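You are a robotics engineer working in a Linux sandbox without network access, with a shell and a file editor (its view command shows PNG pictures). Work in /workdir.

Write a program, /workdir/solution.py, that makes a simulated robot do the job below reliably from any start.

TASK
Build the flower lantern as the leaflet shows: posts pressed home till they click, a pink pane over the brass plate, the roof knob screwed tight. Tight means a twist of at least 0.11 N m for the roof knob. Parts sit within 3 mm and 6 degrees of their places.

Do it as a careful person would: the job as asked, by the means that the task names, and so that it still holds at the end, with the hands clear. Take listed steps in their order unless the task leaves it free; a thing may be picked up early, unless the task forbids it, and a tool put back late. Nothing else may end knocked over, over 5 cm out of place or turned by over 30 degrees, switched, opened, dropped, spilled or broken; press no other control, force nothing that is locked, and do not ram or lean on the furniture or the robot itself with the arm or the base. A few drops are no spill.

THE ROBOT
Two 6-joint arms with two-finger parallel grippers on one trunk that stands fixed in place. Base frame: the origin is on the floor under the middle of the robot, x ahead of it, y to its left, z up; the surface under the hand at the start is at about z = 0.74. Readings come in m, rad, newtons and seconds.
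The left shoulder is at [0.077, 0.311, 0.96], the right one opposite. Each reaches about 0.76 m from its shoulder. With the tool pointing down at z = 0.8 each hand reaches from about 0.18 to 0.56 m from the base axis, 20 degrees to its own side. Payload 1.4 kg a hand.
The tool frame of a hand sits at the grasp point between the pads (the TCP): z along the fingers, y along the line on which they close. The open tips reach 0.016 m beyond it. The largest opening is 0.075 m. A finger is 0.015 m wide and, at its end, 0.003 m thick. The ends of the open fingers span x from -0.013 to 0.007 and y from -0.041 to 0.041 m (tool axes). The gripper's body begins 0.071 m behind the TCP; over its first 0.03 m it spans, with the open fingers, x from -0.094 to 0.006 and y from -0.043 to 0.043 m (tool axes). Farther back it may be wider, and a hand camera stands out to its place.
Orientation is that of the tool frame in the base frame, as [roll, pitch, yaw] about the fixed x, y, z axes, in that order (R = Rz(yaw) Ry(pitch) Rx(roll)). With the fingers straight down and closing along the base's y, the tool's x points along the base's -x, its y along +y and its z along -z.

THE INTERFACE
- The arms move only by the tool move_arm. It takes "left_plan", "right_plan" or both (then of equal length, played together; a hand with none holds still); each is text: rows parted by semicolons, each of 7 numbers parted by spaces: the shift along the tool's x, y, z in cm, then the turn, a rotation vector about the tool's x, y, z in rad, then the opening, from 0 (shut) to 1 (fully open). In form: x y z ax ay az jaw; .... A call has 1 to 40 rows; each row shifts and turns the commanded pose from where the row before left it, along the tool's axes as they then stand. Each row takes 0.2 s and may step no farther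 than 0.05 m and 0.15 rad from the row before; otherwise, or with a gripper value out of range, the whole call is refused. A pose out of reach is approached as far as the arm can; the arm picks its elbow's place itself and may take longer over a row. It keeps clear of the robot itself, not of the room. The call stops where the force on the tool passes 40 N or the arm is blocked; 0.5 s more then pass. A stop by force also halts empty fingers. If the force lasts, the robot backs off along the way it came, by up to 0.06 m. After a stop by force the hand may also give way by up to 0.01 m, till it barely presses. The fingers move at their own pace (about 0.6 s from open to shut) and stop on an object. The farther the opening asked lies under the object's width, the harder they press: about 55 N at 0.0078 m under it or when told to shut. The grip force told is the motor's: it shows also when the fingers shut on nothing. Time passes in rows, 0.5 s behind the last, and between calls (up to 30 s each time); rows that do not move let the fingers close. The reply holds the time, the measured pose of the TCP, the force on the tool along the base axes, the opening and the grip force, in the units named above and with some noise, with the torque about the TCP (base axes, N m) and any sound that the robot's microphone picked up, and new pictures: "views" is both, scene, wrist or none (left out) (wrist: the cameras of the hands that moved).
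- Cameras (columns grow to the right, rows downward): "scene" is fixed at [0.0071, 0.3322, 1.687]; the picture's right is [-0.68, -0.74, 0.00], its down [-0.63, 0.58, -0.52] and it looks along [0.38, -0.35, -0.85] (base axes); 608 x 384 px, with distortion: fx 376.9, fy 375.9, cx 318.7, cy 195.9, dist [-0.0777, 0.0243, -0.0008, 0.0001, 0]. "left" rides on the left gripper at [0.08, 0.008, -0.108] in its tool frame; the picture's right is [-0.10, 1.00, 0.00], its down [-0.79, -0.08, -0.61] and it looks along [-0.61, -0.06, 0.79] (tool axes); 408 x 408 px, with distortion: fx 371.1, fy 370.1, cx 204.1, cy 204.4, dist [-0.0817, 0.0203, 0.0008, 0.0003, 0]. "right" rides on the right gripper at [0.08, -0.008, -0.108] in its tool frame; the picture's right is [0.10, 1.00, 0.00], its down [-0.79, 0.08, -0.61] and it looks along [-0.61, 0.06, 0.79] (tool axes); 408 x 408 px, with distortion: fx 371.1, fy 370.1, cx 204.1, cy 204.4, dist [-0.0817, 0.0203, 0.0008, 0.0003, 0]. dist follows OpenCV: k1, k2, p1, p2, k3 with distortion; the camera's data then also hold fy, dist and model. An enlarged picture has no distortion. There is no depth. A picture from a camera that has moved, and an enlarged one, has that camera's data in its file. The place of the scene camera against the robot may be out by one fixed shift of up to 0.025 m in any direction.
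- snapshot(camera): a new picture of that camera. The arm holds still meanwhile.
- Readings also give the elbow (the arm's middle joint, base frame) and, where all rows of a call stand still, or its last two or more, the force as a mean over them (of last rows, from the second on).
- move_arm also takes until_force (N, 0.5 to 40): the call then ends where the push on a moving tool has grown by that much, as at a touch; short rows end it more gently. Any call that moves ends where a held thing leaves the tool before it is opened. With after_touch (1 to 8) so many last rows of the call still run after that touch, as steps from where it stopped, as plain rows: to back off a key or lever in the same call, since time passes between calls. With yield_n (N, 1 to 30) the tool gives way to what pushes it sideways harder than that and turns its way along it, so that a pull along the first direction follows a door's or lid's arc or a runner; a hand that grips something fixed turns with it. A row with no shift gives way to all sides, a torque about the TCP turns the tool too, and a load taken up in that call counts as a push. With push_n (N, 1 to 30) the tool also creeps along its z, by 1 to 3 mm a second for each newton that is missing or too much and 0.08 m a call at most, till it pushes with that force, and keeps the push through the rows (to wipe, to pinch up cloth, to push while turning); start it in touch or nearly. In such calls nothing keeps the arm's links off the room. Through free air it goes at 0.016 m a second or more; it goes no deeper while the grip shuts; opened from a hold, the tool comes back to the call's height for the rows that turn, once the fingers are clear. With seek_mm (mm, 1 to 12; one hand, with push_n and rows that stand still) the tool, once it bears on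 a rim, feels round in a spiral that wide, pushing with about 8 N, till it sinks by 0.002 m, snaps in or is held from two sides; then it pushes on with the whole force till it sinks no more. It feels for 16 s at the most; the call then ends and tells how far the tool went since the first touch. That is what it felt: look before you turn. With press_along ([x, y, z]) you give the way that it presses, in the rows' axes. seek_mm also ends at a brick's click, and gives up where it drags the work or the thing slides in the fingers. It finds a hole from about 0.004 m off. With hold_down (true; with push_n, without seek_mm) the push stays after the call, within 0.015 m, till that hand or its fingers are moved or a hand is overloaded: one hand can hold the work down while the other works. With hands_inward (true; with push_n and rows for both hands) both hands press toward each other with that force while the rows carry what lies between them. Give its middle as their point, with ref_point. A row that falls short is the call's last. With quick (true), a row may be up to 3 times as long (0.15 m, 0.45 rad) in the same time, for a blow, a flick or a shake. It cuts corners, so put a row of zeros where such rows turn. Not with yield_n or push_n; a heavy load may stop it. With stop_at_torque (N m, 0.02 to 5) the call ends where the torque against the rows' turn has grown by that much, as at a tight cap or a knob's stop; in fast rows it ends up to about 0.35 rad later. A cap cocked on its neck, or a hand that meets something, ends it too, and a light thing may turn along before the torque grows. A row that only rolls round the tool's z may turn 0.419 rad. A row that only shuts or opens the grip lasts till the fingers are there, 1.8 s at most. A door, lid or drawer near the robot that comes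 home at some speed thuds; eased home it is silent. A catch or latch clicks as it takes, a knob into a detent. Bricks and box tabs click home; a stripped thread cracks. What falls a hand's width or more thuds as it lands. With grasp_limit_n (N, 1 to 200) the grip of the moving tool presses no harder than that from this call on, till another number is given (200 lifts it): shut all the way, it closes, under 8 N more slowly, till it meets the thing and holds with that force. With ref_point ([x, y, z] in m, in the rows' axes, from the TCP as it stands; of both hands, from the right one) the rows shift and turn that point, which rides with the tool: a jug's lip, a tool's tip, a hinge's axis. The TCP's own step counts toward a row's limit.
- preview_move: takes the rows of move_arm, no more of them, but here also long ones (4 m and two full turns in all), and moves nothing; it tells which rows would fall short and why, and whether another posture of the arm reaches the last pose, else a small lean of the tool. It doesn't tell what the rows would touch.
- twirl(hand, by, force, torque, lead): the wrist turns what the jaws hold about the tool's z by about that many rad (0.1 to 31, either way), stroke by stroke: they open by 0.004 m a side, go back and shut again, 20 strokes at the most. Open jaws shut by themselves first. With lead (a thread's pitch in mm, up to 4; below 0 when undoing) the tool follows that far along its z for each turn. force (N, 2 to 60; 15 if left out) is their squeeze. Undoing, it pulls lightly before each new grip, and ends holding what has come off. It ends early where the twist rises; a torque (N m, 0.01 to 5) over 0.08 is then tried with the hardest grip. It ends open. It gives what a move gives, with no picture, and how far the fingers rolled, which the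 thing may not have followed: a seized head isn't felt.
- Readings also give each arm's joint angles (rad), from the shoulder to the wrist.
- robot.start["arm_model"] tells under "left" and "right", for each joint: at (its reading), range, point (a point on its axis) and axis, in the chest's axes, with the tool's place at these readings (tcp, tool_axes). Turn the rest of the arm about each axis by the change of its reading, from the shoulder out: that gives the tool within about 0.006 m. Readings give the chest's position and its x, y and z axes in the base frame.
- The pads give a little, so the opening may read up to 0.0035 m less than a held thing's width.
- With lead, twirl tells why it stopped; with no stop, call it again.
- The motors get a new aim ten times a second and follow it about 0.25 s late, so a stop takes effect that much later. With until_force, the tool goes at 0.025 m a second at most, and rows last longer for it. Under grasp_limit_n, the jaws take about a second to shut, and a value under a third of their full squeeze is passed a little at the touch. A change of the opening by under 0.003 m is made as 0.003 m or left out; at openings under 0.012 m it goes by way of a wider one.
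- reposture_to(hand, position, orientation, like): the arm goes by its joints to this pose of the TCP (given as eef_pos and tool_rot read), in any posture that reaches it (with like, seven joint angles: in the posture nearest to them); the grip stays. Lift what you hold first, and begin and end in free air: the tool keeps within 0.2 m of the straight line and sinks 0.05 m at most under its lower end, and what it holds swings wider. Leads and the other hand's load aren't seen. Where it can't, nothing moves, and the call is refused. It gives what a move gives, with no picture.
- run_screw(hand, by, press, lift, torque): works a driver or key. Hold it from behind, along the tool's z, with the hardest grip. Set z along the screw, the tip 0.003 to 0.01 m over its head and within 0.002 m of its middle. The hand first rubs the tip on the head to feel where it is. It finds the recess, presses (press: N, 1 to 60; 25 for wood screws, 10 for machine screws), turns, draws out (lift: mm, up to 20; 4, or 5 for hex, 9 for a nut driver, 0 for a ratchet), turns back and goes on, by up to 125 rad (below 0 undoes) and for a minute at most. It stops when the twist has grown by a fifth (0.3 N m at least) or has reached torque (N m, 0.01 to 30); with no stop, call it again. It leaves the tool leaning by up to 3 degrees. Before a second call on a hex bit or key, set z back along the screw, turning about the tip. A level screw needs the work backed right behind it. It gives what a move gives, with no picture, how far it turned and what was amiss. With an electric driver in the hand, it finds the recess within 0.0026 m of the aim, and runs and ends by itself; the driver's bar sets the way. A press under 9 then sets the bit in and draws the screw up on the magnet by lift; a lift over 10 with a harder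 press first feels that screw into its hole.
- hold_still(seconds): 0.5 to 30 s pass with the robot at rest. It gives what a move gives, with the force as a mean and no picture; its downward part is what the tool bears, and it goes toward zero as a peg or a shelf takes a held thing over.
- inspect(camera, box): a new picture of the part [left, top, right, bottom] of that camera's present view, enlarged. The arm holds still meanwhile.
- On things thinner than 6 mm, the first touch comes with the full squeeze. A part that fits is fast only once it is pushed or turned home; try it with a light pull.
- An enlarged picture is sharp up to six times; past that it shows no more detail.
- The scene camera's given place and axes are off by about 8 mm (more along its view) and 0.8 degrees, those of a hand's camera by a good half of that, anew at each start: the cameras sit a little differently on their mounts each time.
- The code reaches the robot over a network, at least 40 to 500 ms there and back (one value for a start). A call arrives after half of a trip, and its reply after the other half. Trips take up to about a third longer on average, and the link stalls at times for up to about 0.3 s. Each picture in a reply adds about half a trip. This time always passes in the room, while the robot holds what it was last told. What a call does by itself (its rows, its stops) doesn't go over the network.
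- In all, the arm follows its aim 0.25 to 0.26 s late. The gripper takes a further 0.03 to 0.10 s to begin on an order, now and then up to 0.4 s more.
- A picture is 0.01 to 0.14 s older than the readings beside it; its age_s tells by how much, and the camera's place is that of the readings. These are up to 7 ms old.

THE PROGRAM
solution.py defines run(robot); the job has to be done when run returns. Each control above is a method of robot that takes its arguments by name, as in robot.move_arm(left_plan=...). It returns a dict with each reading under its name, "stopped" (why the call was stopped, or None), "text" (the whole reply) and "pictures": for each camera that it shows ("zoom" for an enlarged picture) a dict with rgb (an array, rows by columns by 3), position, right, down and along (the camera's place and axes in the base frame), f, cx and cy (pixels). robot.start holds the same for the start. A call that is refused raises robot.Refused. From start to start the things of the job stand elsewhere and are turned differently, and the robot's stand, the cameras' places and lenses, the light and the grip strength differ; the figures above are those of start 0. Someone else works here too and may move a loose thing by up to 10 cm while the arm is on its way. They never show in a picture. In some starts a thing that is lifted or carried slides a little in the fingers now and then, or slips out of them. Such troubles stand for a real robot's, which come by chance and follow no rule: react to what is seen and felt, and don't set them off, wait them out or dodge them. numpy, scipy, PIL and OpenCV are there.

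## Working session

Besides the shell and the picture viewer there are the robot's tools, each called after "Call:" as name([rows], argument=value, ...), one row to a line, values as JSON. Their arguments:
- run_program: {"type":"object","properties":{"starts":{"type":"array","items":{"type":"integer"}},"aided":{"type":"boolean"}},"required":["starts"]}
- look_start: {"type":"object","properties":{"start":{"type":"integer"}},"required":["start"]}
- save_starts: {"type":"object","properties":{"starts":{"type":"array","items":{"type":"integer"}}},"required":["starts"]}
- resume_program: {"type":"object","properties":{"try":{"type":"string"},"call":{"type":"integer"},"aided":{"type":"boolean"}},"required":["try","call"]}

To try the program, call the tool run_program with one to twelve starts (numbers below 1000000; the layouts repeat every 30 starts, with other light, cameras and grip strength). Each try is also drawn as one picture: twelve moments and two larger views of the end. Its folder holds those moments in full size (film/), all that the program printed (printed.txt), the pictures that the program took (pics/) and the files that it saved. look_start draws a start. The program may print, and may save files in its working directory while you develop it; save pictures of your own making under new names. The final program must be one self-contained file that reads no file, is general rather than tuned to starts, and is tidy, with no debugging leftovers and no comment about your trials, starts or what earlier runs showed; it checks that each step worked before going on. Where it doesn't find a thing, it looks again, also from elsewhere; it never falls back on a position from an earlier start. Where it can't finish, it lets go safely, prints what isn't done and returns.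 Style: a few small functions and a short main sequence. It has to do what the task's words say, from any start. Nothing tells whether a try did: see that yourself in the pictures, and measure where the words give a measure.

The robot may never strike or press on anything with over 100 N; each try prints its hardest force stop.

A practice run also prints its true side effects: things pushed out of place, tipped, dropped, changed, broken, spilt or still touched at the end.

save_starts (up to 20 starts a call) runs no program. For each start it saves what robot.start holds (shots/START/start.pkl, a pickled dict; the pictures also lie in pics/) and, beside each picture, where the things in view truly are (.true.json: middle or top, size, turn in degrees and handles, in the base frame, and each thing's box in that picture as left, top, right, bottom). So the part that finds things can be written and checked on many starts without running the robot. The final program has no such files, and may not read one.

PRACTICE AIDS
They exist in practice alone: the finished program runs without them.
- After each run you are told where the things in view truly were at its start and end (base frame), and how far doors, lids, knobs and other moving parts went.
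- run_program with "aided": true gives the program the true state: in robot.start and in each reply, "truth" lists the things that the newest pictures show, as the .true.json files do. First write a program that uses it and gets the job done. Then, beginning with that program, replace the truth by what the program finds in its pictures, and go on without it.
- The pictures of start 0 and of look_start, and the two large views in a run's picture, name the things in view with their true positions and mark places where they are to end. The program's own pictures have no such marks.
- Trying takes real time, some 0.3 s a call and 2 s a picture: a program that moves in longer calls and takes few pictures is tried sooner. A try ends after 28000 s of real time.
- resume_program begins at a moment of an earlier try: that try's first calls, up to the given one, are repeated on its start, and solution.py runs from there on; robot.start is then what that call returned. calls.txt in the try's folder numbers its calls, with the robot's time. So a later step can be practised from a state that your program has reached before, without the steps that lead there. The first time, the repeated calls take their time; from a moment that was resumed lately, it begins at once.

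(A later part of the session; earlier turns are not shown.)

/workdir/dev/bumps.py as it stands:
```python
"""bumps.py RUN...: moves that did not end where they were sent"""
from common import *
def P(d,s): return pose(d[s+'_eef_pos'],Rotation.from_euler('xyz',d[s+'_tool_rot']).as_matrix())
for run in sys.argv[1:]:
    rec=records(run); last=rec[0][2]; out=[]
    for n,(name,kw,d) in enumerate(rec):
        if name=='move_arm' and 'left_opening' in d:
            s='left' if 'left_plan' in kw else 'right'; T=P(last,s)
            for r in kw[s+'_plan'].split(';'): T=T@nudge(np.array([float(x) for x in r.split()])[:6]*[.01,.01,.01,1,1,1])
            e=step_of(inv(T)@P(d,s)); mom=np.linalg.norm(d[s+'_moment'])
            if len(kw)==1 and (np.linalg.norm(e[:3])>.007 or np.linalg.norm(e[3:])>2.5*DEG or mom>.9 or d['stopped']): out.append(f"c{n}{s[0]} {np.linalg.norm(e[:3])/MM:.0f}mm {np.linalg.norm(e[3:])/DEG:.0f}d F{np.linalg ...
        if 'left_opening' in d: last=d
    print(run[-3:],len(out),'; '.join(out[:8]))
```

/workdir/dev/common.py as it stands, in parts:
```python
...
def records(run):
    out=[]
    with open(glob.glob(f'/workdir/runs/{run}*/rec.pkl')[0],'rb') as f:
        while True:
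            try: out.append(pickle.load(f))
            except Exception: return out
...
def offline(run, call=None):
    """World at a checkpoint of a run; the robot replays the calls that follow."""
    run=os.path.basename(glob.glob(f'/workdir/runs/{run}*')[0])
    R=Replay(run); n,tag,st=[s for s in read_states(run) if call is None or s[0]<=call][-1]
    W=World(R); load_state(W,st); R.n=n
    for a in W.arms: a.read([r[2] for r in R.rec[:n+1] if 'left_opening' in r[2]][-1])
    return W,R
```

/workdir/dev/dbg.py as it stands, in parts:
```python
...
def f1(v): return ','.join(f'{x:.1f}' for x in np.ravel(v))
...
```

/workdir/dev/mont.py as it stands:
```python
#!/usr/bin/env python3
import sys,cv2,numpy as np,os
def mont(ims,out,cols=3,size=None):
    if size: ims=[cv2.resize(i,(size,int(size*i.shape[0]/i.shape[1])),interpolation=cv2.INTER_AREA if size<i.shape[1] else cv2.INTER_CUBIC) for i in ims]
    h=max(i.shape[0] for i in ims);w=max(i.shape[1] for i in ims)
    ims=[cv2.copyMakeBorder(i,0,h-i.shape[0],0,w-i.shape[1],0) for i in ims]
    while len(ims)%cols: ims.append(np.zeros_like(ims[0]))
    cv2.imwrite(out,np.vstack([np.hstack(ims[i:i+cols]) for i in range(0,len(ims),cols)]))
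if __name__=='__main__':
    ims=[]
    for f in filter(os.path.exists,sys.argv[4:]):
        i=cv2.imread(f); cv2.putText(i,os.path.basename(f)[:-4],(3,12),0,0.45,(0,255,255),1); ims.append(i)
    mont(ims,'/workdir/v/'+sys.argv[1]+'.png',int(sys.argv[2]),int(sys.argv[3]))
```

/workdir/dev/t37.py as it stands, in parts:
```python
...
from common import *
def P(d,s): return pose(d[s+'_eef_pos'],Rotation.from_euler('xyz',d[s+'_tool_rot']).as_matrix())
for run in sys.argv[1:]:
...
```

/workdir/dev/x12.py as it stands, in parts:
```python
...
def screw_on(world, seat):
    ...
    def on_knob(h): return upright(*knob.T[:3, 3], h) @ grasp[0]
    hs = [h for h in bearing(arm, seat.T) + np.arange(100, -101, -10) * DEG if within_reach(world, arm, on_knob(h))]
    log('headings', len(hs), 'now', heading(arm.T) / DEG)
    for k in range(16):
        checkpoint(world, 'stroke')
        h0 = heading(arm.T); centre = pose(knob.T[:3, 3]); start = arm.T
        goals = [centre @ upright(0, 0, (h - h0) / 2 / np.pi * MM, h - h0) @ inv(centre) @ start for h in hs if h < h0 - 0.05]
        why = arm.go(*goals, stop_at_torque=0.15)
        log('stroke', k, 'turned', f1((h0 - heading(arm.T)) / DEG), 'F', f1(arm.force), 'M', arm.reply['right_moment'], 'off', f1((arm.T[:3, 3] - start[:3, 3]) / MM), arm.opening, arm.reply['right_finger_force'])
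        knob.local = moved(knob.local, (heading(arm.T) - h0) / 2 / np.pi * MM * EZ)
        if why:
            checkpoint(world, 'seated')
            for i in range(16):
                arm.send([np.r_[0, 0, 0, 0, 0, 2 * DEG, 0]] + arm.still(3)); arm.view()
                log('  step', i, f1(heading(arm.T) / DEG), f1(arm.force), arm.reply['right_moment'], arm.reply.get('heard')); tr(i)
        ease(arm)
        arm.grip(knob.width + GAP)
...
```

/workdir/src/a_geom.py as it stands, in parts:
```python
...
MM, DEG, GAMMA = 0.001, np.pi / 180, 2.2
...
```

```bash
cd /workdir/dev && cat > moves.py <<'E'
"""moves.py RUN...: loose things that changed place while no hand was holding them"""
from common import *
def tr(r):
    c=r.get('truth'); return [] if not c else c['things'] if isinstance(c,dict) else c
for run in sys.argv[1:]:
    rec=records(run); last={}; touched={}; out=[]; grips=0; shut=[0,0]
    for n,(name,kw,r) in enumerate(rec):
        if 'left_opening' in r:
            hands=[(np.array(r[s+'_eef_pos']),r[s+'_finger_force']) for s in('left','right')]; t_=r['time_s']
            now=[f>5 for h,f in hands]; grips+=sum(a and not b for a,b in zip(now,shut)); shut=now
        for k,(c,m,y) in last.items():
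            if any(np.linalg.norm(h-c)<.085 and f>5 for h,f in hands): touched[k]=True
        for t in tr(r):
            k=t['name'].split()[-1]; c=np.array(t['centre'])
            if k in('post','pane','board'): continue
            if k in last and not touched.get(k) and np.linalg.norm(c-last[k][0])>.008:
                out.append(f"{k} c{last[k][1]}-{n} t{t_:.0f} g{grips} by {f1((c-last[k][0])/MM)} y{t['yaw']-last[k][2]:.0f} tilt {t['tilt']} hand {min(np.linalg.norm(h-last[k][0]) for h,f in hands)/MM:.0f}")
            last[k]=(c,n,t['yaw']); touched[k]=any(np.linalg.norm(h-c)<.085 and f>5 for h,f in hands)
    if out: print(run[-6:],'; '.join(out[:5]).replace('.0',''))
E
python3 moves.py $(cd ../runs; ls -d 01[0-9]* 02* 03[0-6]* | while read d; do [ -f $d/rec.pkl ] && echo $d; done) 2>&1 | cut -c1-420
```

```text
tart21 base c65-66 t110 g1 by -10,-5,23 y11 tilt 3 hand 54; candle c67-68 t114 g1 by -84,-25,1 y-26 tilt 10 hand 59; base c67-68 t114 g1 by -116,-112,21 y-18 tilt 2 hand 169; base c69-70 t116 g1 by 5,1,-22 y1 tilt 20 hand 9; candle c70-71 t118 g1 by -31,0,-5 y12 tilt 48 hand 85
tart23 candle c60-61 t100 g1 by -44,-44,0 y0 tilt 0 hand 47
tart23 candle c60-61 t100 g1 by -44,-44,0 y-2 tilt 0 hand 46; base c151-152 t218 g4 by 18,1,31 y0 tilt 33 hand 106; base c168-169 t238 g5 by 2,-2,19 y0 tilt 1 hand 102; base c169-170 t240 g5 by -12,-5,10 y-1 tilt 2 hand 91; base c207-208 t279 g6 by 3,-3,19 y0 tilt 1 hand 103
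tart23 candle c60-61 t100 g1 by -44,-44,0 y-2 tilt 0 hand 46
tart23 candle c60-61 t100 g1 by -44,-44,0 y-2 tilt 0 hand 46
tart23 candle c60-61 t100 g1 by -44,-44,0 y-2 tilt 0 hand 46
tart23 candle c60-61 t100 g1 by -44,-44,0 y-2 tilt 0 hand 46
tart23 candle c60-61 t100 g1 by -44,-44,0 y-2 tilt 0 hand 46
tart23 candle c60-61 t100 g1 by -44,-44,0 y-2 tilt 0 hand 46
art100 cup c547-548 t926 g19 by 1,-31,0 y0 tilt 0 hand 414; candle c547-548 t926 g19 by 1,-30,0 y1 tilt 0 hand 402; base c547-548 t926 g19 by 2,-31,0 y0 tilt 0 hand 424; cup c588-589 t1009 g19 by 1,8,-4 y0 tilt 0 hand 174; base c588-589 t1009 g19 by 2,8,-4 y1 tilt 0 hand 193
art109 cup c402-403 t677 g14 by 3,-26,0 y1 tilt 0 hand 378; candle c402-403 t677 g14 by 2,-24,0 y1 tilt 0 hand 365; base c402-403 t677 g14 by 2,-26,0 y0 tilt 0 hand 389
tart60 cup c37-38 t92 g0 by 72,32,0 y-1 tilt 0 hand 51
tart65 cup c531-532 t749 g12 by 1,-48,0 y3 tilt 0 hand 376; base c531-532 t749 g12 by 1,-49,0 y2 tilt 0 hand 387; cup c571-572 t838 g12 by 4,9,0 y-2 tilt 0 hand 88; base c571-572 t838 g12 by 5,10,0 y-2 tilt 0 hand 101; base c572-573 t840 g12 by 2,22,0 y0 tilt 0 hand 99
tart82 candle c61-62 t127 g1 by 58,-6,0 y1 tilt 0 hand 51; frame c620-621 t863 g19 by -7,-12,8 y11 tilt 6 hand 229; roof c620-621 t863 g19 by 17,-50,11 y-17 tilt 6 hand 246; knob c642-643 t908 g20 by 14,530,-755 y9 tilt 67 hand 402; frame c685-686 t993 g20 by 3,7,-8 y-7 tilt 0 hand 123
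```

```bash
cd /workdir/dev && ./lg 036_start100 '== knob' 125 150 | grep -v look_round | head -100; cat > t39.py <<'E'
"""t39.py RUN a b name: truth of a thing whenever it changes"""
from common import *
rec=records(sys.argv[1]); a,b=int(sys.argv[2]),int(sys.argv[3]); last=None
def tr(r):
    c=r.get('truth'); return [] if not c else c['things'] if isinstance(c,dict) else c
for n in range(a,min(b+1,len(rec))):
    s=' | '.join(f"{t['name'].split()[-1]} {f1(np.array(t['centre'])*1e3)} y{t['yaw']:.0f} t{t['tilt']}" for t in tr(rec[n][2]) if t['name'].split()[-1] in sys.argv[4:]).replace('.0','')
    if s and s!=last: print(f'c{n}',s,end=';  '); last=s
print()
E
python3 t39.py 036_start100 100 291 knob
```

```text
== knob c 88 t 149.3
== knob c 88 t 149.3
== knob c 88 t 149.3
== knob c 88 t 149.3
== knob c 88 t 149.3
== base c 88 t 149.3
  chose right  tilt 10.0 -1.6,0,42.5 headings .1,0
  n0090 pick r board 32/39  .2,.2,-.2,0,0,0
  settled base .82 .2,.1,-.2,-.1,-.1,-.2
  n0094 pick r board 15/15  .2,.6,.1,-.1,0,-.2 | base 64/78 .4,.6,.2,.4,-.3,-.1
  picked True .0555 -.1,.2,.1,.3,.2,-.2
  n0098 watch r board 55/58  .7,-.5,.5,.1,.3,-.2 | base 55/78 0,0,.2,.2,0,0
  pushed 5 1.6,.1,-.2,-.2,-.6,-.2 -1.7,-2.1,4.2
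  pushed 5 1.6,.2,-.1,-.2,-.6,-.2 -.8,-1.6,4.5
  pushed 5 1.6,.2,-.1,-.2,-.6,-.2 -.1,-1.2,4.5
  pushed 5 1.6,.3,-.2,-.2,-.6,-.2 -.7,-1.6,5.1
  sunk 1.6,.3,-.2,-.2,-.6,-.2 -.7,-1.6,5.1
  n0106 release r board 127/127  0,-1.0,.3,.2,.1,.2 | base 88/124 .3,-1.0,0,0,0,0
  settled base .74 -.4,0,-.2,.1,.7,0
  FINAL base 1.7,-.5,0,0,0,-.2
== knob c 107 t 187.1
  chose right REST tilt -140.0 7.5,2.0,8.8 headings -15.0,45.0
  n0108 pick r board 25/27  .6,-.2,-.4,0,.1,0
  settled knob .68 -.6,-.2,8.4,.5,-1.7,0
  n0112 pick r board 12/19  0,.1,-.3,0,0,0 | knob 21/42 .2,.1,0,.2,-.5,0
  picked True .0264 -2.1,.1,-.3,.1,.3,-.1
  n0116 watch r board 96/103  .4,-.4,-.7,.1,.1,-.2 | base 0/0 0,0,0,0,0,0 | knob 28/42 0,0,-.1,0,0,0
  pushed 5 -3.2,-1.6,1.4,.6,-.7,0 -3.4,-1.1,6.5
  sunk -3.2,-1.6,1.4,.6,-.7,0 -3.4,-1.1,6.5
  n0122 release r board 145/147  1.1,.3,-.2,0,.2,0 | base 0/0 0,0,0,0,0,0
  settled knob .75 -1.3,-1.4,0,0,0,0
  chose right REST tilt -140.0 7.7,0,8.8 headings 60.2,45.0
  n0124 pick r board 160/171  -.5,.4,-.4,.1,0,-.1
  settled knob .70 1.5,-1.8,.1,-1.7,-.8,0
  n0128 pick r board 120/139  .5,-1.7,-.8,.3,0,.1 | knob 20/40 -.8,-1.9,-.1,-.4,.2,0
  picked True .0264 .4,.2,-.6,.2,-.2,-.1
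  n0132 watch r board 102/105  .9,-1.5,-.1,.3,.2,.1 | base 0/0 0,0,0,0,0,0 | knob 25/39 0,0,0,0,0,0
  pushed 5 -5.2,-1.6,1.4,.2,-1.2,0 -2.3,-2.1,7.9
  sunk -5.2,-1.6,1.4,.2,-1.2,0 -2.3,-2.1,7.9
  n0139 release r board 151/153  .4,1.1,.1,0,.2,-.1 | base 0/0 0,0,0,0,0,0
  settled knob .79 -2.5,-.2,0,0,0,0
  chose right REST tilt -140.0 7.5,-2.0,8.8 headings 60.2,45.0
  n0141 pick r board 160/169  0,-.3,-.2,.1,.1,-.1
  settled knob .70 .8,-.3,.1,.6,.5,0
  n0146 pick r board 111/126  .4,-1.7,-.5,.2,0,.1 | knob 17/40 .1,-1.2,-.1,0,-.1,0
  picked True .0267 1.2,0,.2,0,.3,.3
  n0150 watch r board 100/106  1.0,-1.4,0,.2,.2,.1 | base 0/0 0,0,0,0,0,0 | knob 21/40 0,0,0,0,0,0
  pushed 5 -2.9,.6,1.3,-.2,-.7,0 -4.1,-4.2,8.2
  sunk -2.9,.6,1.3,-.2,-.7,0 -4.1,-4.2,8.2
  n0156 release r board 152/155  .3,1.2,.2,-.1,.1,-.1 | base 0/0 0,0,0,0,0,0
  settled knob .65 -.5,.1,0,0,0,0
  chose right REST tilt 140.0 2.0,-7.5,8.8 headings -75.0,90.0
  n0158 pick r board 94/96  0,-1.0,.1,.1,.1,-.1
  settled knob .63 .4,-.6,-.3,-.8,.4,0
  n0162 pick r board 79/79  -1.8,.4,-1.4,-.1,0,.2 | knob 44/50 -1.6,-.3,-.1,-.1,-.2,0
  picked True .0261 .2,0,-3.3,-.2,.1,.4
  n0166 watch r board 138/145  .6,-1.2,-1.0,.3,.1,-.1 | base 0/0 0,0,0,0,0,0 | knob 17/50 0,0,0,0,0,0
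  pushed 5 -2.0,.7,1.6,.6,-.3,0 -2.2,-5.7,7.9
  sunk -2.0,.7,1.6,.6,-.3,0 -2.2,-5.7,7.9
  n0172 release r board 153/162  .5,0,.2,.1,.2,0 | base 0/0 0,0,0,0,0,0
  settled knob .20 .6,.2,-.2,-.1,.5,0
  FIND knob c 173 Lost('the knob is not where it was put')
  located knob lead .47 14 on None -30.9,191.7,13.9 lean 91.8 yaw 97.0
  chose right REST tilt 100.0 -11.4,3.1,15.9 headings 89.8,-135.0
  n0206 pick r board 146/147  1.1,-1.0,-.2,.1,.1,.2
  settled knob .54 .1,0,28.1,0,179.3,.2
  picked False .0441 32.3,-177.1,87.1,-10.4,-78.8,12.5
  chose right  tilt 0 0,0,26.0 headings 150.0,-15.0
  n0208 pick r board 102/105  .4,.3,-.1,.1,-.1,.1
  settled knob .65 -3.8,1.0,28.1,0,178.2,-2.3
  n0210 pick r board 97/102  -1.4,-1.6,-.7,.4,-.2,-.1
  settled knob .55 2.1,4.4,-.2,.9,-1.3,0
  picked False .0441 72.8,184.6,-6.0,-1.4,1.7,150.0
  chose right REST tilt -140.0 6.7,-3.9,8.8 headings 30.0,45.0
  n0212 pick r board 164/165  0,-1.1,.3,.1,0,-.1
  settled knob .48 1.6,-18.5,13.6,-63.0,-74.4,-74.1
  picked False .0441 -96.0,-18.0,-161.3,63.3,-11.7,-63.4
  chose right REST tilt 100.0 -11.8,0,15.9 headings 88.3,-135.0
  n0214 pick r board 134/136  .5,-.7,-.2,.1,0,.1
  settled knob .61 .2,-.5,28.0,0,179.1,-.9
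  picked False .0441 21.7,-191.5,39.7,-.5,-79.1,-.4
  chose right  tilt 0 0,0,26.0 headings 150.0,-15.0
  n0216 pick r board 101/104  .4,.2,0,0,-.1,.1
  settled knob .66 -4.0,.3,28.0,0,178.9,-.9
  FIND knob c 221 Lost('the knob was not caught')
  located knob lead .36 14 on None -26.7,196.0,13.2 lean 179.7 yaw -108.7
  chose right REST tilt -140.0 6.7,-3.9,8.8 headings 30.0,45.0
  n0254 pick r board 152/155  .1,-.8,0,0,.1,0
  settled knob .56 -3.5,-15.8,13.7,-74.5,-61.3,-66.6
  picked False .0435 -112.7,-4.9,-153.4,55.2,-20.6,-76.3
  chose left REST tilt -40.0 -7.5,2.0,27.2 headings -86.4,-105.0
  n0257 pick l board 196/260  1.0,1.9,-.5,-.4,.1,0
  settled knob .82 -1.4,-13.9,13.7,-74.1,-61.2,-66.6
  n0264 pick l board 131/164  .4,.3,-.2,-.1,.1,-.1 | knob 10/16 .2,.2,.3,0,.3,0
  picked True .0264 1.2,-.4,-.1,0,.6,-.1
  n0268 watch l board 94/94  .6,1.2,1.1,-.1,-.2,-.5 | base 0/0 0,0,0,0,0,0 | knob 15/16 0,0,0,0,0,0
  pushed 5 2.6,-1.2,0,-.1,-1.4,0 -4.1,2.8,7.1
c100 knob 593,-188,754 y170 t180;  c112 knob 593,-187,754 y170 t180;  c114 knob 592,-188,770 y170 t180;  c115 knob 497,-23,773 y-130 t178;  c117 knob 497,-22,767 y-130 t177;  c118 knob 502,-19,762 y-130 t179;  c121 knob 502,-19,762 y-130 t180;  c128 knob 504,-19,762 y-130 t179;  c130 knob 502,-20,778 y-130 t179;  c131 knob 498,-20,769 y-145 t178;  c133 knob 500,-19,771 y-145 t178;  c134 knob 499,-20,767 y-145 t178;  c135 knob 504,-17,762 y-145 t180;  c146 knob 505,-17,762 y-145 t180;  c148 knob 504,-18,779 y-145 t180;  c149 knob 496,-22,769 y-160 t180;  c151 knob 498,-21,770 y-160 t179;  c152 knob 501,-19,762 y-160 t179;  c153 knob 501,-18,762 y-160 t179;  c155 knob 501,-18,762 y-160 t180;  c162 knob 503,-18,762 y-160 t180;  c164 knob 501,-18,776 y-160 t179;  c165 knob 416,91,774 y0 t89;  c167 knob 418,90,768 y0 t89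;  c168 knob 418,91,762 y0 t89;  c171 knob 412,92,762 y1 t93;  c221 knob 414,95,765 y1 t93;  c222 knob 419,94,762 y1 t93;  c266 knob 419,94,780 y1 t93;  c267 knob 418,140,772 y-14 t4;  c269 knob 418,140,767 y-14 t4;  c270 knob 419,140,762 y-15 t3;  c273 knob 418,140,762 y-15 t0;  c281 knob 418,141,762 y-15 t0;  c283 knob 418,141,778 y-15 t0;  c284 knob 336,-409,772 y-75 t1;  c286 knob 336,-410,768 y-75 t1;  c287 knob 338,-411,762 y-75 t1;  c288 knob 338,-411,763 y-75 t1;  c289 knob 338,-411,762 y-75 t0;  
```

```bash
cd /workdir/dev && grep located ../runs/036_start63/log.txt; python3 t39.py 036_start63 0 3 candle base; cat sv.py t29.py; grep 'located\|FIND' ../runs/036_start72/log.txt | tail -4; python3 t39.py 036_start72 37 60 cup base; python3 t39.py 036_start109 55 108 candle; python3 bumps.py 036_start109
```

```text
  located base lead 0.67 14 on None 0.1,0.0,11.8 lean 0.1 yaw -0.0
  located roof lead 0.33 14 on None -153.1,-339.8,30.9 lean 0.1 yaw 25.7
  located frame lead 0.73 14 on None -52.2,246.9,5.6 lean 0.2 yaw -8.0
  located candle lead 0.06 14 on None -223.7,57.2,7.7 lean 96.5 yaw -172.6
  located cup lead 0.69 14 on None -186.9,160.0,9.8 lean 0.7 yaw 0.0
  located knob lead 0.70 14 on None -140.2,-195.0,13.8 lean 0.4 yaw 0.0
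  located candle lead 0.02 24 on None -223.7,57.1,7.6 lean 96.8 yaw -172.5
c0 candle 279,191,774 y122 t17 | base 493,-50,763 y-90 t0;  c1 candle 279,191,774 y122 t17;  c3 candle 279,191,774 y122 t17 | base 493,-50,763 y-90 t0;  
from common import *
ST=unpack(records('016')[0][2])
class Rb: start=ST
def load_survey(run):
    d=pickle.load(open(glob.glob(f'/workdir/runs/{run}*/survey.pkl')[0],'rb')); W=World(Rb); views=[]
    h=Thing(hand_shape(OPEN),np.eye(4))
    for T,hl,p in d['views']:
        v=View({**p,'rgb':cv2.imdecode(p['rgb'],1)},inv(hl),h); v.local,v.holder=T,None; views.append(v)
    tr={t['name'].split()[-1]:t for t in d['truth']}; off=np.r_[tr['base']['centre'][:2],.748]
    for t in tr.values(): t['at']=np.array(t['centre'])-off
    return W,views,d['n'],tr
RUNS=['034_start70','034_start79']+[f'033_start{s}' for s in (49,43,31,33,30,32,52,35,48)]
from sv import *
import common
_s=World.settle
def settle(self,views,part,g):
    s=_s(self,views,part,g); err=np.linalg.norm(apply(part.T,[0,0,part.shape.middle[:,2].max()/2])[:2]-at[:2])/MM
    out.append((f'{sc.pop(0):.2f}+' if sc else '>')+f'{s:.2f}'+(f'*{err:.0f}/{lean_of(part.T)/DEG:.0f}' if err<25 else '')); return s
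World.settle=settle
_l=common.likely_poses
def lp(*a):
    r=_l(*a); sc.extend(s for s,T in r); out.append('|'); return r
common.likely_poses=lp
for run in RUNS[int(sys.argv[1])::2]:
    W,views,n,tr=load_survey(run); views=views[:int(sys.argv[2])]; t0=time.time()
    for part in (W.roof,W.frame,W.cup,W.candle,W.knob):
        if part.tint is None: part.local=at_rest(part.shape,upright(*tr[part.name]["at"][:2],0,tr[part.name]["yaw"]*DEG)); continue
        at=tr[part.name]['at']; out=[]; sc=[]; s=locate(W,views,part)
        print(run[-2:],part.name[:4],tr[part.name]['tilt'],f'{s:.2f}',' '.join(out).replace('0.','.'),flush=True)
    print('time',round(time.time()-t0))
  located knob lead 0.95 14 on None -185.0,82.0,13.6 lean 0.1 yaw 0.0
  FIND cup c 47 Lost('the cup slipped out of the fingers')
  located cup lead 0.13 14 on None -72.8,-342.7,10.1 lean 0.3 yaw 0.0
  located cup lead 0.04 23 on None -143.3,-341.2,10.1 lean 0.3 yaw -0.0
c37 cup 454,24,758 y173 t0 | base 493,-100,763 y-90 t0;  c44 cup 455,23,758 y173 t0 | base 493,-100,763 y-90 t0;  c46 cup 454,22,776 y173 t0 | base 493,-100,763 y-90 t0;  c47 cup 453,-20,771 y175 t51 | base 493,-100,763 y-90 t0;  c50 cup 453,-20,771 y175 t51;  c51 cup 453,-20,771 y175 t51 | base 493,-100,763 y-90 t0;  c55 cup 453,-20,771 y175 t51;  c57 cup 453,-20,771 y175 t51 | base 493,-100,763 y-90 t0;  
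c60 candle 513,324,758 y-179 t90;  c67 candle 508,323,758 y-177 t90;  c69 candle 509,320,761 y-179 t90;  c70 candle 493,-99,838 y4 t1;  c72 candle 492,-99,827 y4 t1;  c73 candle 495,-102,827 y4 t1;  c74 candle 495,-102,825 y4 t1;  c75 candle 494,-102,823 y4 t1;  c76 candle 494,-102,822 y4 t1;  c80 candle 494,-102,821 y4 t1;  c81 candle 494,-102,822 y4 t1;  c83 candle 494,-102,823 y4 t1;  c84 candle 498,-106,821 y4 t2;  c88 candle 498,-105,821 y4 t2;  c89 candle 493,-100,818 y4 t1;  c90 candle 493,-100,819 y4 t1;  c91 candle 493,-101,821 y4 t1;  c92 candle 493,-101,822 y4 t1;  c93 candle 493,-100,822 y4 t1;  c94 candle 494,-101,824 y4 t1;  c97 candle 495,-103,827 y3 t1;  c98 candle 494,-102,825 y3 t1;  c101 candle 493,-102,810 y4 t1;  c103 candle 494,-102,807 y4 t0;  c106 candle 494,-102,806 y4 t0;  
109 9 c61l 2mm 1d F8 M1.0; c63l 2mm 1d F13 M1.4; c64l 2mm 1d F16 M2.0; c65l 2mm 1d F18 M2.1; c66l 2mm 0d F20 M2.4; c67l 5mm 1d F20 M2.3; c69l 13mm 3d F7 M0.1; c70l 9mm 1d F9 M0.1
```

```bash
cd /workdir; wc -l src/*.py; cat src/a_geom.py src/b_shape.py src/c_kit.py
```

```text
   91 src/a_geom.py
  114 src/b_shape.py
  151 src/c_kit.py
  191 src/d_vision.py
   65 src/e_grid.py
  109 src/f_chain.py
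  117 src/g_arm.py
  105 src/h_parts.py
  103 src/i_world.py
  194 src/k_plan.py
  138 src/l_find.py
  289 src/m_handle.py
   81 src/n_job.py
 1748 total
import math
from contextlib import suppress
from functools import cache

import cv2
import numpy as np
from scipy.linalg import block_diag
from scipy.ndimage import gaussian_filter1d
from scipy.optimize import linprog
from scipy.spatial import ConvexHull
from scipy.spatial.transform import Rotation

MM, DEG, GAMMA = 0.001, np.pi / 180, 2.2
EX, EY, EZ = np.eye(3)


class Trouble(Exception):
    """A step did not work."""


class NoWay(Trouble):
    """No arm can make a move."""


class Lost(Trouble):
    """A part is not where it was thought to be."""

    def __init__(self, part, how):
        super().__init__(f"the {part.name} {how}")
        self.part = part


# ---------------------------------------------------------------- geometry

def turn(vector):
    return cv2.Rodrigues(np.array(vector, float))[0]


def turn_vector(R):
    return Rotation.from_matrix(R[:3, :3]).as_rotvec()


def pose(position=(0, 0, 0), R=np.eye(3)):
    T = np.eye(4)
    T[:3, :3], T[:3, 3] = R, position
    return T


def upright(x, y, z=0.0, yaw=0.0):
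    return pose([x, y, z], turn(yaw * EZ))


def inv(T):
    return pose(-T[:3, :3].T @ T[:3, 3], T[:3, :3].T)


def apply(T, points):
    return np.asarray(points, float) @ T[:3, :3].T + T[:3, 3]


def moved(T, shift):
    return pose(T[:3, 3] + shift, T[:3, :3])


def nudge(step):
    """The pose of a small step: three shifts, then a rotation vector."""
    return pose(step[:3], turn(step[3:]))


def step_of(T):
    return np.r_[T[:3, 3], turn_vector(T)]


def unit(v):
    return v / np.maximum(np.linalg.norm(v, axis=-1, keepdims=True), 1e-12)


def spread(shift_mm, turn_deg):
    return np.r_[np.broadcast_to(shift_mm, 3) * MM, np.broadcast_to(turn_deg, 3) * DEG]


def yaw_of(T):
    return np.arctan2(T[1, 0] - T[0, 1], T[0, 0] + T[1, 1])


def lean_of(T):
    return np.arccos(np.clip(T[2, 2], -1, 1))


def wrap(angle, period):
    return (angle + period / 2) % period - period / 2


# ---------------------------------------------------------------- shapes of the things

CREASE, OUTLINE, CORNER, RULING = range(4)
SQUARE = np.array([[1.0, 1], [-1, 1], [-1, -1], [1, -1]])
ROUND = np.array([[np.cos(a), np.sin(a)] for a in np.arange(24) * np.pi / 12])


class Shape:
    """Short pieces of a thing's edges, and convex blocks that hide what is behind them. Built in mm."""

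    def __init__(self):
        self.rows, self.blocks = [], []

    def line(self, a, b, face1=EZ, face2=EZ, kind=CREASE, piece=6):
        a, b = np.array(a, float), np.array(b, float)
        n = max(1, round(np.linalg.norm(b - a) / piece))
        for i in range(n):
            middle = a + (b - a) * (i + 0.5) / n
            self.rows.append(np.r_[middle * MM, (b - a) / (2 * n) * MM, face1, face2, kind])

    def surface(self, outline, profile, at=(0, 0), piece=6, smooth=False):
        """Sweeps a profile of (half width, height) round an outline; the material is on the profile's left."""
        rings = [np.c_[outline * width + at, np.full(len(outline), z)] for width, z in profile]
        faces = [unit(np.cross(np.roll(a + b, -1, 0) - a - b, b - a)) for a, b in zip(rings, rings[1:])]
        for i in range(len(outline)):
            for k, face in enumerate(faces):
                if abs(face[i, 2]) < 0.99:
                    kind = CREASE if len(outline) == 4 else OUTLINE
                    self.line(rings[k][i], rings[k + 1][i], face[i - 1], face[i], kind, piece)
            j = (i + 1) % len(outline)
            for k in range(1, len(faces)):
                one, two = faces[k - 1][i], faces[k][i]
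                bulges = one @ (rings[k + 1][i] - rings[k][i]) < 0
                kind = OUTLINE if smooth or one @ two > 0.87 else CREASE if bulges else CORNER
                self.line(rings[k][i], rings[k][j], one, two, kind, piece)

    def block(self, outline, low, high, at=(0, 0)):
        outline = outline[::3] if len(outline) > 12 else outline
        a, b = (np.c_[outline * width + at, np.full(len(outline), z)] * MM for width, z in (low, high))
        normals = np.r_[unit(np.cross(np.roll(a + b, -1, 0) - a - b, b - a)), [-EZ, EZ]]
        self.blocks.append((normals, (normals * np.r_[a, a[:1], b[:1]]).sum(1)))

    def solid(self, outline, profile, at=(0, 0), piece=6, smooth=False):
        self.surface(outline, [(0, profile[0][1])] + profile + [(0, profile[-1][1])], at, piece, smooth)
        for low, high in zip(profile, profile[1:]):
            if high[1] > low[1]:
                self.block(outline, low, high, at)

    def hole(self, outline, width, z, at=(0, 0), piece=6, face=EZ):
        ring = np.c_[outline * width + at, np.full(len(outline), z)]
        for a, b in zip(ring, np.roll(ring, -1, 0)):
            self.line(a, b, face, face, piece=piece)

    def hull(self, points):
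        planes = np.unique(ConvexHull(np.array(points) * MM).equations.round(6), axis=0)
        self.blocks.append((planes[:, :3], -planes[:, 3]))

    def done(self):
        rows = np.array(self.rows).reshape(-1, 13)
        self.middle, self.half, self.face1, self.face2 = (rows[:, i:i + 3] for i in (0, 3, 6, 9))
        self.kind = rows[:, 12].astype(int)
        self.normals = np.concatenate([np.zeros((0, 3))] + [normals for normals, _ in self.blocks])
        self.offsets = np.concatenate([[]] + [offsets for _, offsets in self.blocks])
        self.firsts = np.cumsum([0] + [len(offsets) for _, offsets in self.blocks])[:-1]
        self.radius = np.linalg.norm(self.middle, axis=1).max() if len(rows) else np.inf
        return self


class Thing:
    """A shape at a pose, given in the board's frame or in that of its holder."""

    def __init__(self, shape, local, holder=None, name=""):
        self.shape, self.local, self.holder, self.name = shape, local, holder, name

    @property
    def T(self):
        return self.holder.T @ self.local if self.holder else self.local

    def chain(self):
        return [self] + (self.holder.chain() if self.holder else [])


def hidden(eye, points, things, shrink=0.4 * MM):
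    """Which of the points lie behind a block of one of the things, seen from the eye."""
    covered = np.zeros(len(points), bool)
    for thing in things:
        shape, back = thing.shape, inv(thing.T)
        if not shape.blocks:
            continue
        origin = apply(back, eye)
        slope = (apply(back, points) - origin) @ shape.normals.T + 1e-12
        crossing = (shape.offsets - shrink - shape.normals @ origin) / slope
        enter = np.maximum.reduceat(np.where(slope < 0, crossing, 0), shape.firsts, axis=1)
        leave = np.minimum.reduceat(np.where(slope > 0, crossing, 1), shape.firsts, axis=1)
        covered |= (np.maximum(enter, 0) < np.minimum(leave, 1)).any(1)
    return covered


def gaps(points, thing):
    """How far each of the points is from the thing's nearest block, or a little less."""
    beyond = apply(inv(thing.T), points) @ thing.shape.normals.T - thing.shape.offsets
    return np.maximum.reduceat(beyond, thing.shape.firsts, axis=1).min(1)


def clearance(points, radii, things, enough=0.03):
    """The least room between balls round the points and the things."""
    room, middle = enough, points.mean(0)
    extent = (np.linalg.norm(points - middle, axis=1) + radii).max()
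    for thing in things:
        if math.dist(middle, thing.T[:3, 3]) < extent + thing.shape.radius + room:
            room = min(room, (gaps(points, thing) - radii).min())
    return room


# The board's frame has its origin on the mat, midway between the two racks, x away from the robot.
GRID, GRID_START = 20 * MM, np.array([-185.15, -360.15]) * MM
MAT_MIDDLE, MAT_HALF, MAT_THICK = np.array([-45, 0]) * MM, np.array([150, 380]) * MM, 8 * MM
DECK, PITCH = 24 * MM, 45 * MM


def board_shape():
    s = Shape()
    for i in range(15):
        for j in range(37):
            corner = np.r_[GRID_START / MM + [20 * i, 20 * j], 0.1]
            for way in [EX] * (i < 14) + [EY] * (j < 36):
                s.line(corner + 3 * way, corner + 17 * way, kind=RULING, piece=20)
    s.solid(SQUARE * MAT_HALF / MM, [(1, -8), (1, 0)], MAT_MIDDLE / MM, piece=15)
    s.solid(SQUARE * [20, 112], [(1, 0), (1, 14)], (60, 240), piece=9)
    s.solid(SQUARE * [48, 108], [(1, 0), (1, 17.7)], (43.2, -240.2), piece=9)
    return s.done()


def base_shape():
    s = Shape()
    s.solid(SQUARE, [(65.8, 0), (65.8, 24)])
    for corner in SQUARE * PITCH / MM:
        s.hole(SQUARE, 10.75, 24, corner, piece=4)
    s.surface(ROUND, [(40, 24), (28.1, 24), (28.1, 30.2), (22.7, 30.2), (22.7, 24)], piece=9)
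    s.block(ROUND, (28.1, 24), (28.1, 30))
    return s.done()


def cup_shape():
    s = Shape()
    s.solid(ROUND, [(20, 0), (22, 2), (22, 20)], piece=9)
    s.hole(ROUND, 20.2, 20)
    return s.done()


def candle_shape():
    s = Shape()
    s.solid(ROUND, [(16.5, 0), (18, 1.5), (18, 44)], piece=9)
    s.solid(ROUND[::3], [(2.2, 45), (3.8, 51), (1.2, 61)], piece=9)
    return s.done()


def post_shape():
    s = Shape()
    for quarter in range(4):
        R = turn(quarter * np.pi / 2 * EZ)
        top = np.array([[9.9, -9.9, 110], [9.9, -2.5, 110], [6, -2.5, 110], [6, 2.5, 110], [9.9, 2.5, 110],
                        [9.9, 9.9, 110]]) @ R.T
        for a, b in zip(top, top[1:]):
            s.line(a, b, piece=4)
        for corner, face, low in ((top[1], EX, 10), (top[4], EX, 10), (top[5], EY, 2)):
            s.line([*corner[:2], low], corner, R @ EX, R @ face, piece=8)
        s.line(top[0] - 108 * EZ, top[5] - 108 * EZ, R @ EX, -EZ, piece=4)
    s.block(SQUARE, (9.9, 0), (9.9, 110))
    s.solid(ROUND[::2], [(4, 110), (4, 116.2), (2.3, 118)])
    return s.done()


def pane_shape():
    s = Shape()
    s.solid(SQUARE * [38, 1.5], [(1, 0), (1, 98)])
    return s.done()


def frame_shape():
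    s = Shape()
    s.surface(SQUARE, [(32, 0), (60.8, 0), (60.8, 11), (32, 11), (32, 0), (60.8, 0)])
    for corner in SQUARE * PITCH / MM:
        s.hole(ROUND[::2], 5.2, 11, corner)
    for half, middle in (([14.4, 60.8], [46.4, 0]), ([60.8, 14.4], [0, 46.4])):
        for side in (-1, 1):
            s.block(SQUARE * half, (1, 0), (1, 11), side * np.array(middle))
    return s.done()


def roof_shape():
    s = Shape()
    s.solid(SQUARE, [(31, 0), (31, 7)], piece=15)
    s.solid(SQUARE, [(65.8, 7), (65.8, 11), (17, 41.8)])
    s.solid(ROUND, [(13.9, 41.8), (13.9, 61.6)])
    s.solid(ROUND[::2], [(3, 61.6), (3, 68.3), (2, 70)])
    return s.done()


def knob_shape():
    s = Shape()
    s.solid(ROUND, [(9, 0), (9, 10), (14, 12.3), (14, 23.7), (8.5, 28)], piece=4, smooth=True)
    s.hole(ROUND[::2], 3.5, 0, face=-EZ)
    return s.done()


def room_shape():
    """The table, and a leaning wall where the leaflet stands."""
    s = Shape()
    s.block(SQUARE, (2000, -100), (2000, -8))
    s.hull([[x, y, z] for x, z in ((172, -8), (245, 265), (400, -8), (400, 265)) for y in (-450, 450)])
    return s.done()


def stand_shape():
    """The robot's own stand and shoulders, in the robot's frame, with the margin that its arms keep from them."""
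    s = Shape()
    s.block(SQUARE * [163, 500], (1, 600), (1, 857))
    s.block(SQUARE * [120, 380], (1, 857), (1, 1000))
    return s.done()


# Along a finger: height in the tool's z, the x of its sloping edge, and its thickness.
FINGER = np.array([(16, -8, 3), (-11, -31, 7.5), (-36, -54, 18), (-60, -94, 30)])


def finger_outline():
    """The open fingers' outline as their own camera sees it, in the tool's frame."""
    s, toward = Shape(), unit(EX - EZ)
    for side in (-1, 1):
        corners = np.array([[7, 55.4, -36], [7, 44.9, -10.7], [7, 40.2, 16], [7, 37.5, 16], [-6.8, 37.75, 16],
                            [-43.3, 39.5, -26]]) * [1, side, 1]
        for a, b in zip(corners, corners[1:]):
            s.line(a, b, toward, toward, piece=3.5)
    return s.done()


def hand_shape(opening):
    """The hand as blocks that hide things, a little larger than it is."""
    s = Shape()
    for side in (-1, 1):
        for levels in zip(FINGER, FINGER[1:]):
            s.hull([[x, side * (opening / MM / 2 + y), z + 1.5] for z, back, thick in levels
                    for x in (8.5, back - 2) for y in (-1, thick + 2)])
    s.block(SQUARE * [54, 57], (1, -101), (1, -58), (-44, 0))
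    s.block(SQUARE, (34, -260), (34, -101), (-44, 0))
    return s.done()


def hand_balls():
    """Balls that cover the shut hand: x, y, z, radius, and the side to which the ball goes as the hand opens."""
    balls = []
    for z in np.r_[16:-12:-4, -12:-61:-8]:
        back, thick = (np.interp(-z, -FINGER[:, 0], FINGER[:, i]) for i in (1, 2))
        balls += [[x, side * y, z, 0, side] for x in np.linspace(7, back, int((7 - back) / 7) + 2)
                  for y in (0, thick) for side in (-1, 1)]
    balls += [[x, y, z, 17, 0] for x in np.linspace(-84, -4, 6) for y in np.linspace(-42, 42, 6) for z in (-75, -95)]
    balls += [[-44, 0, z, 38, 0] for z in range(-125, -226, -25)]
    balls += [[x, 0, -116, 12, 0] for x in range(0, 71, 14)] + [[87, 0, -117, 26, 0]]
    return np.array(balls) * [MM, MM, MM, MM, 1]


HAND_BALLS = hand_balls()
```

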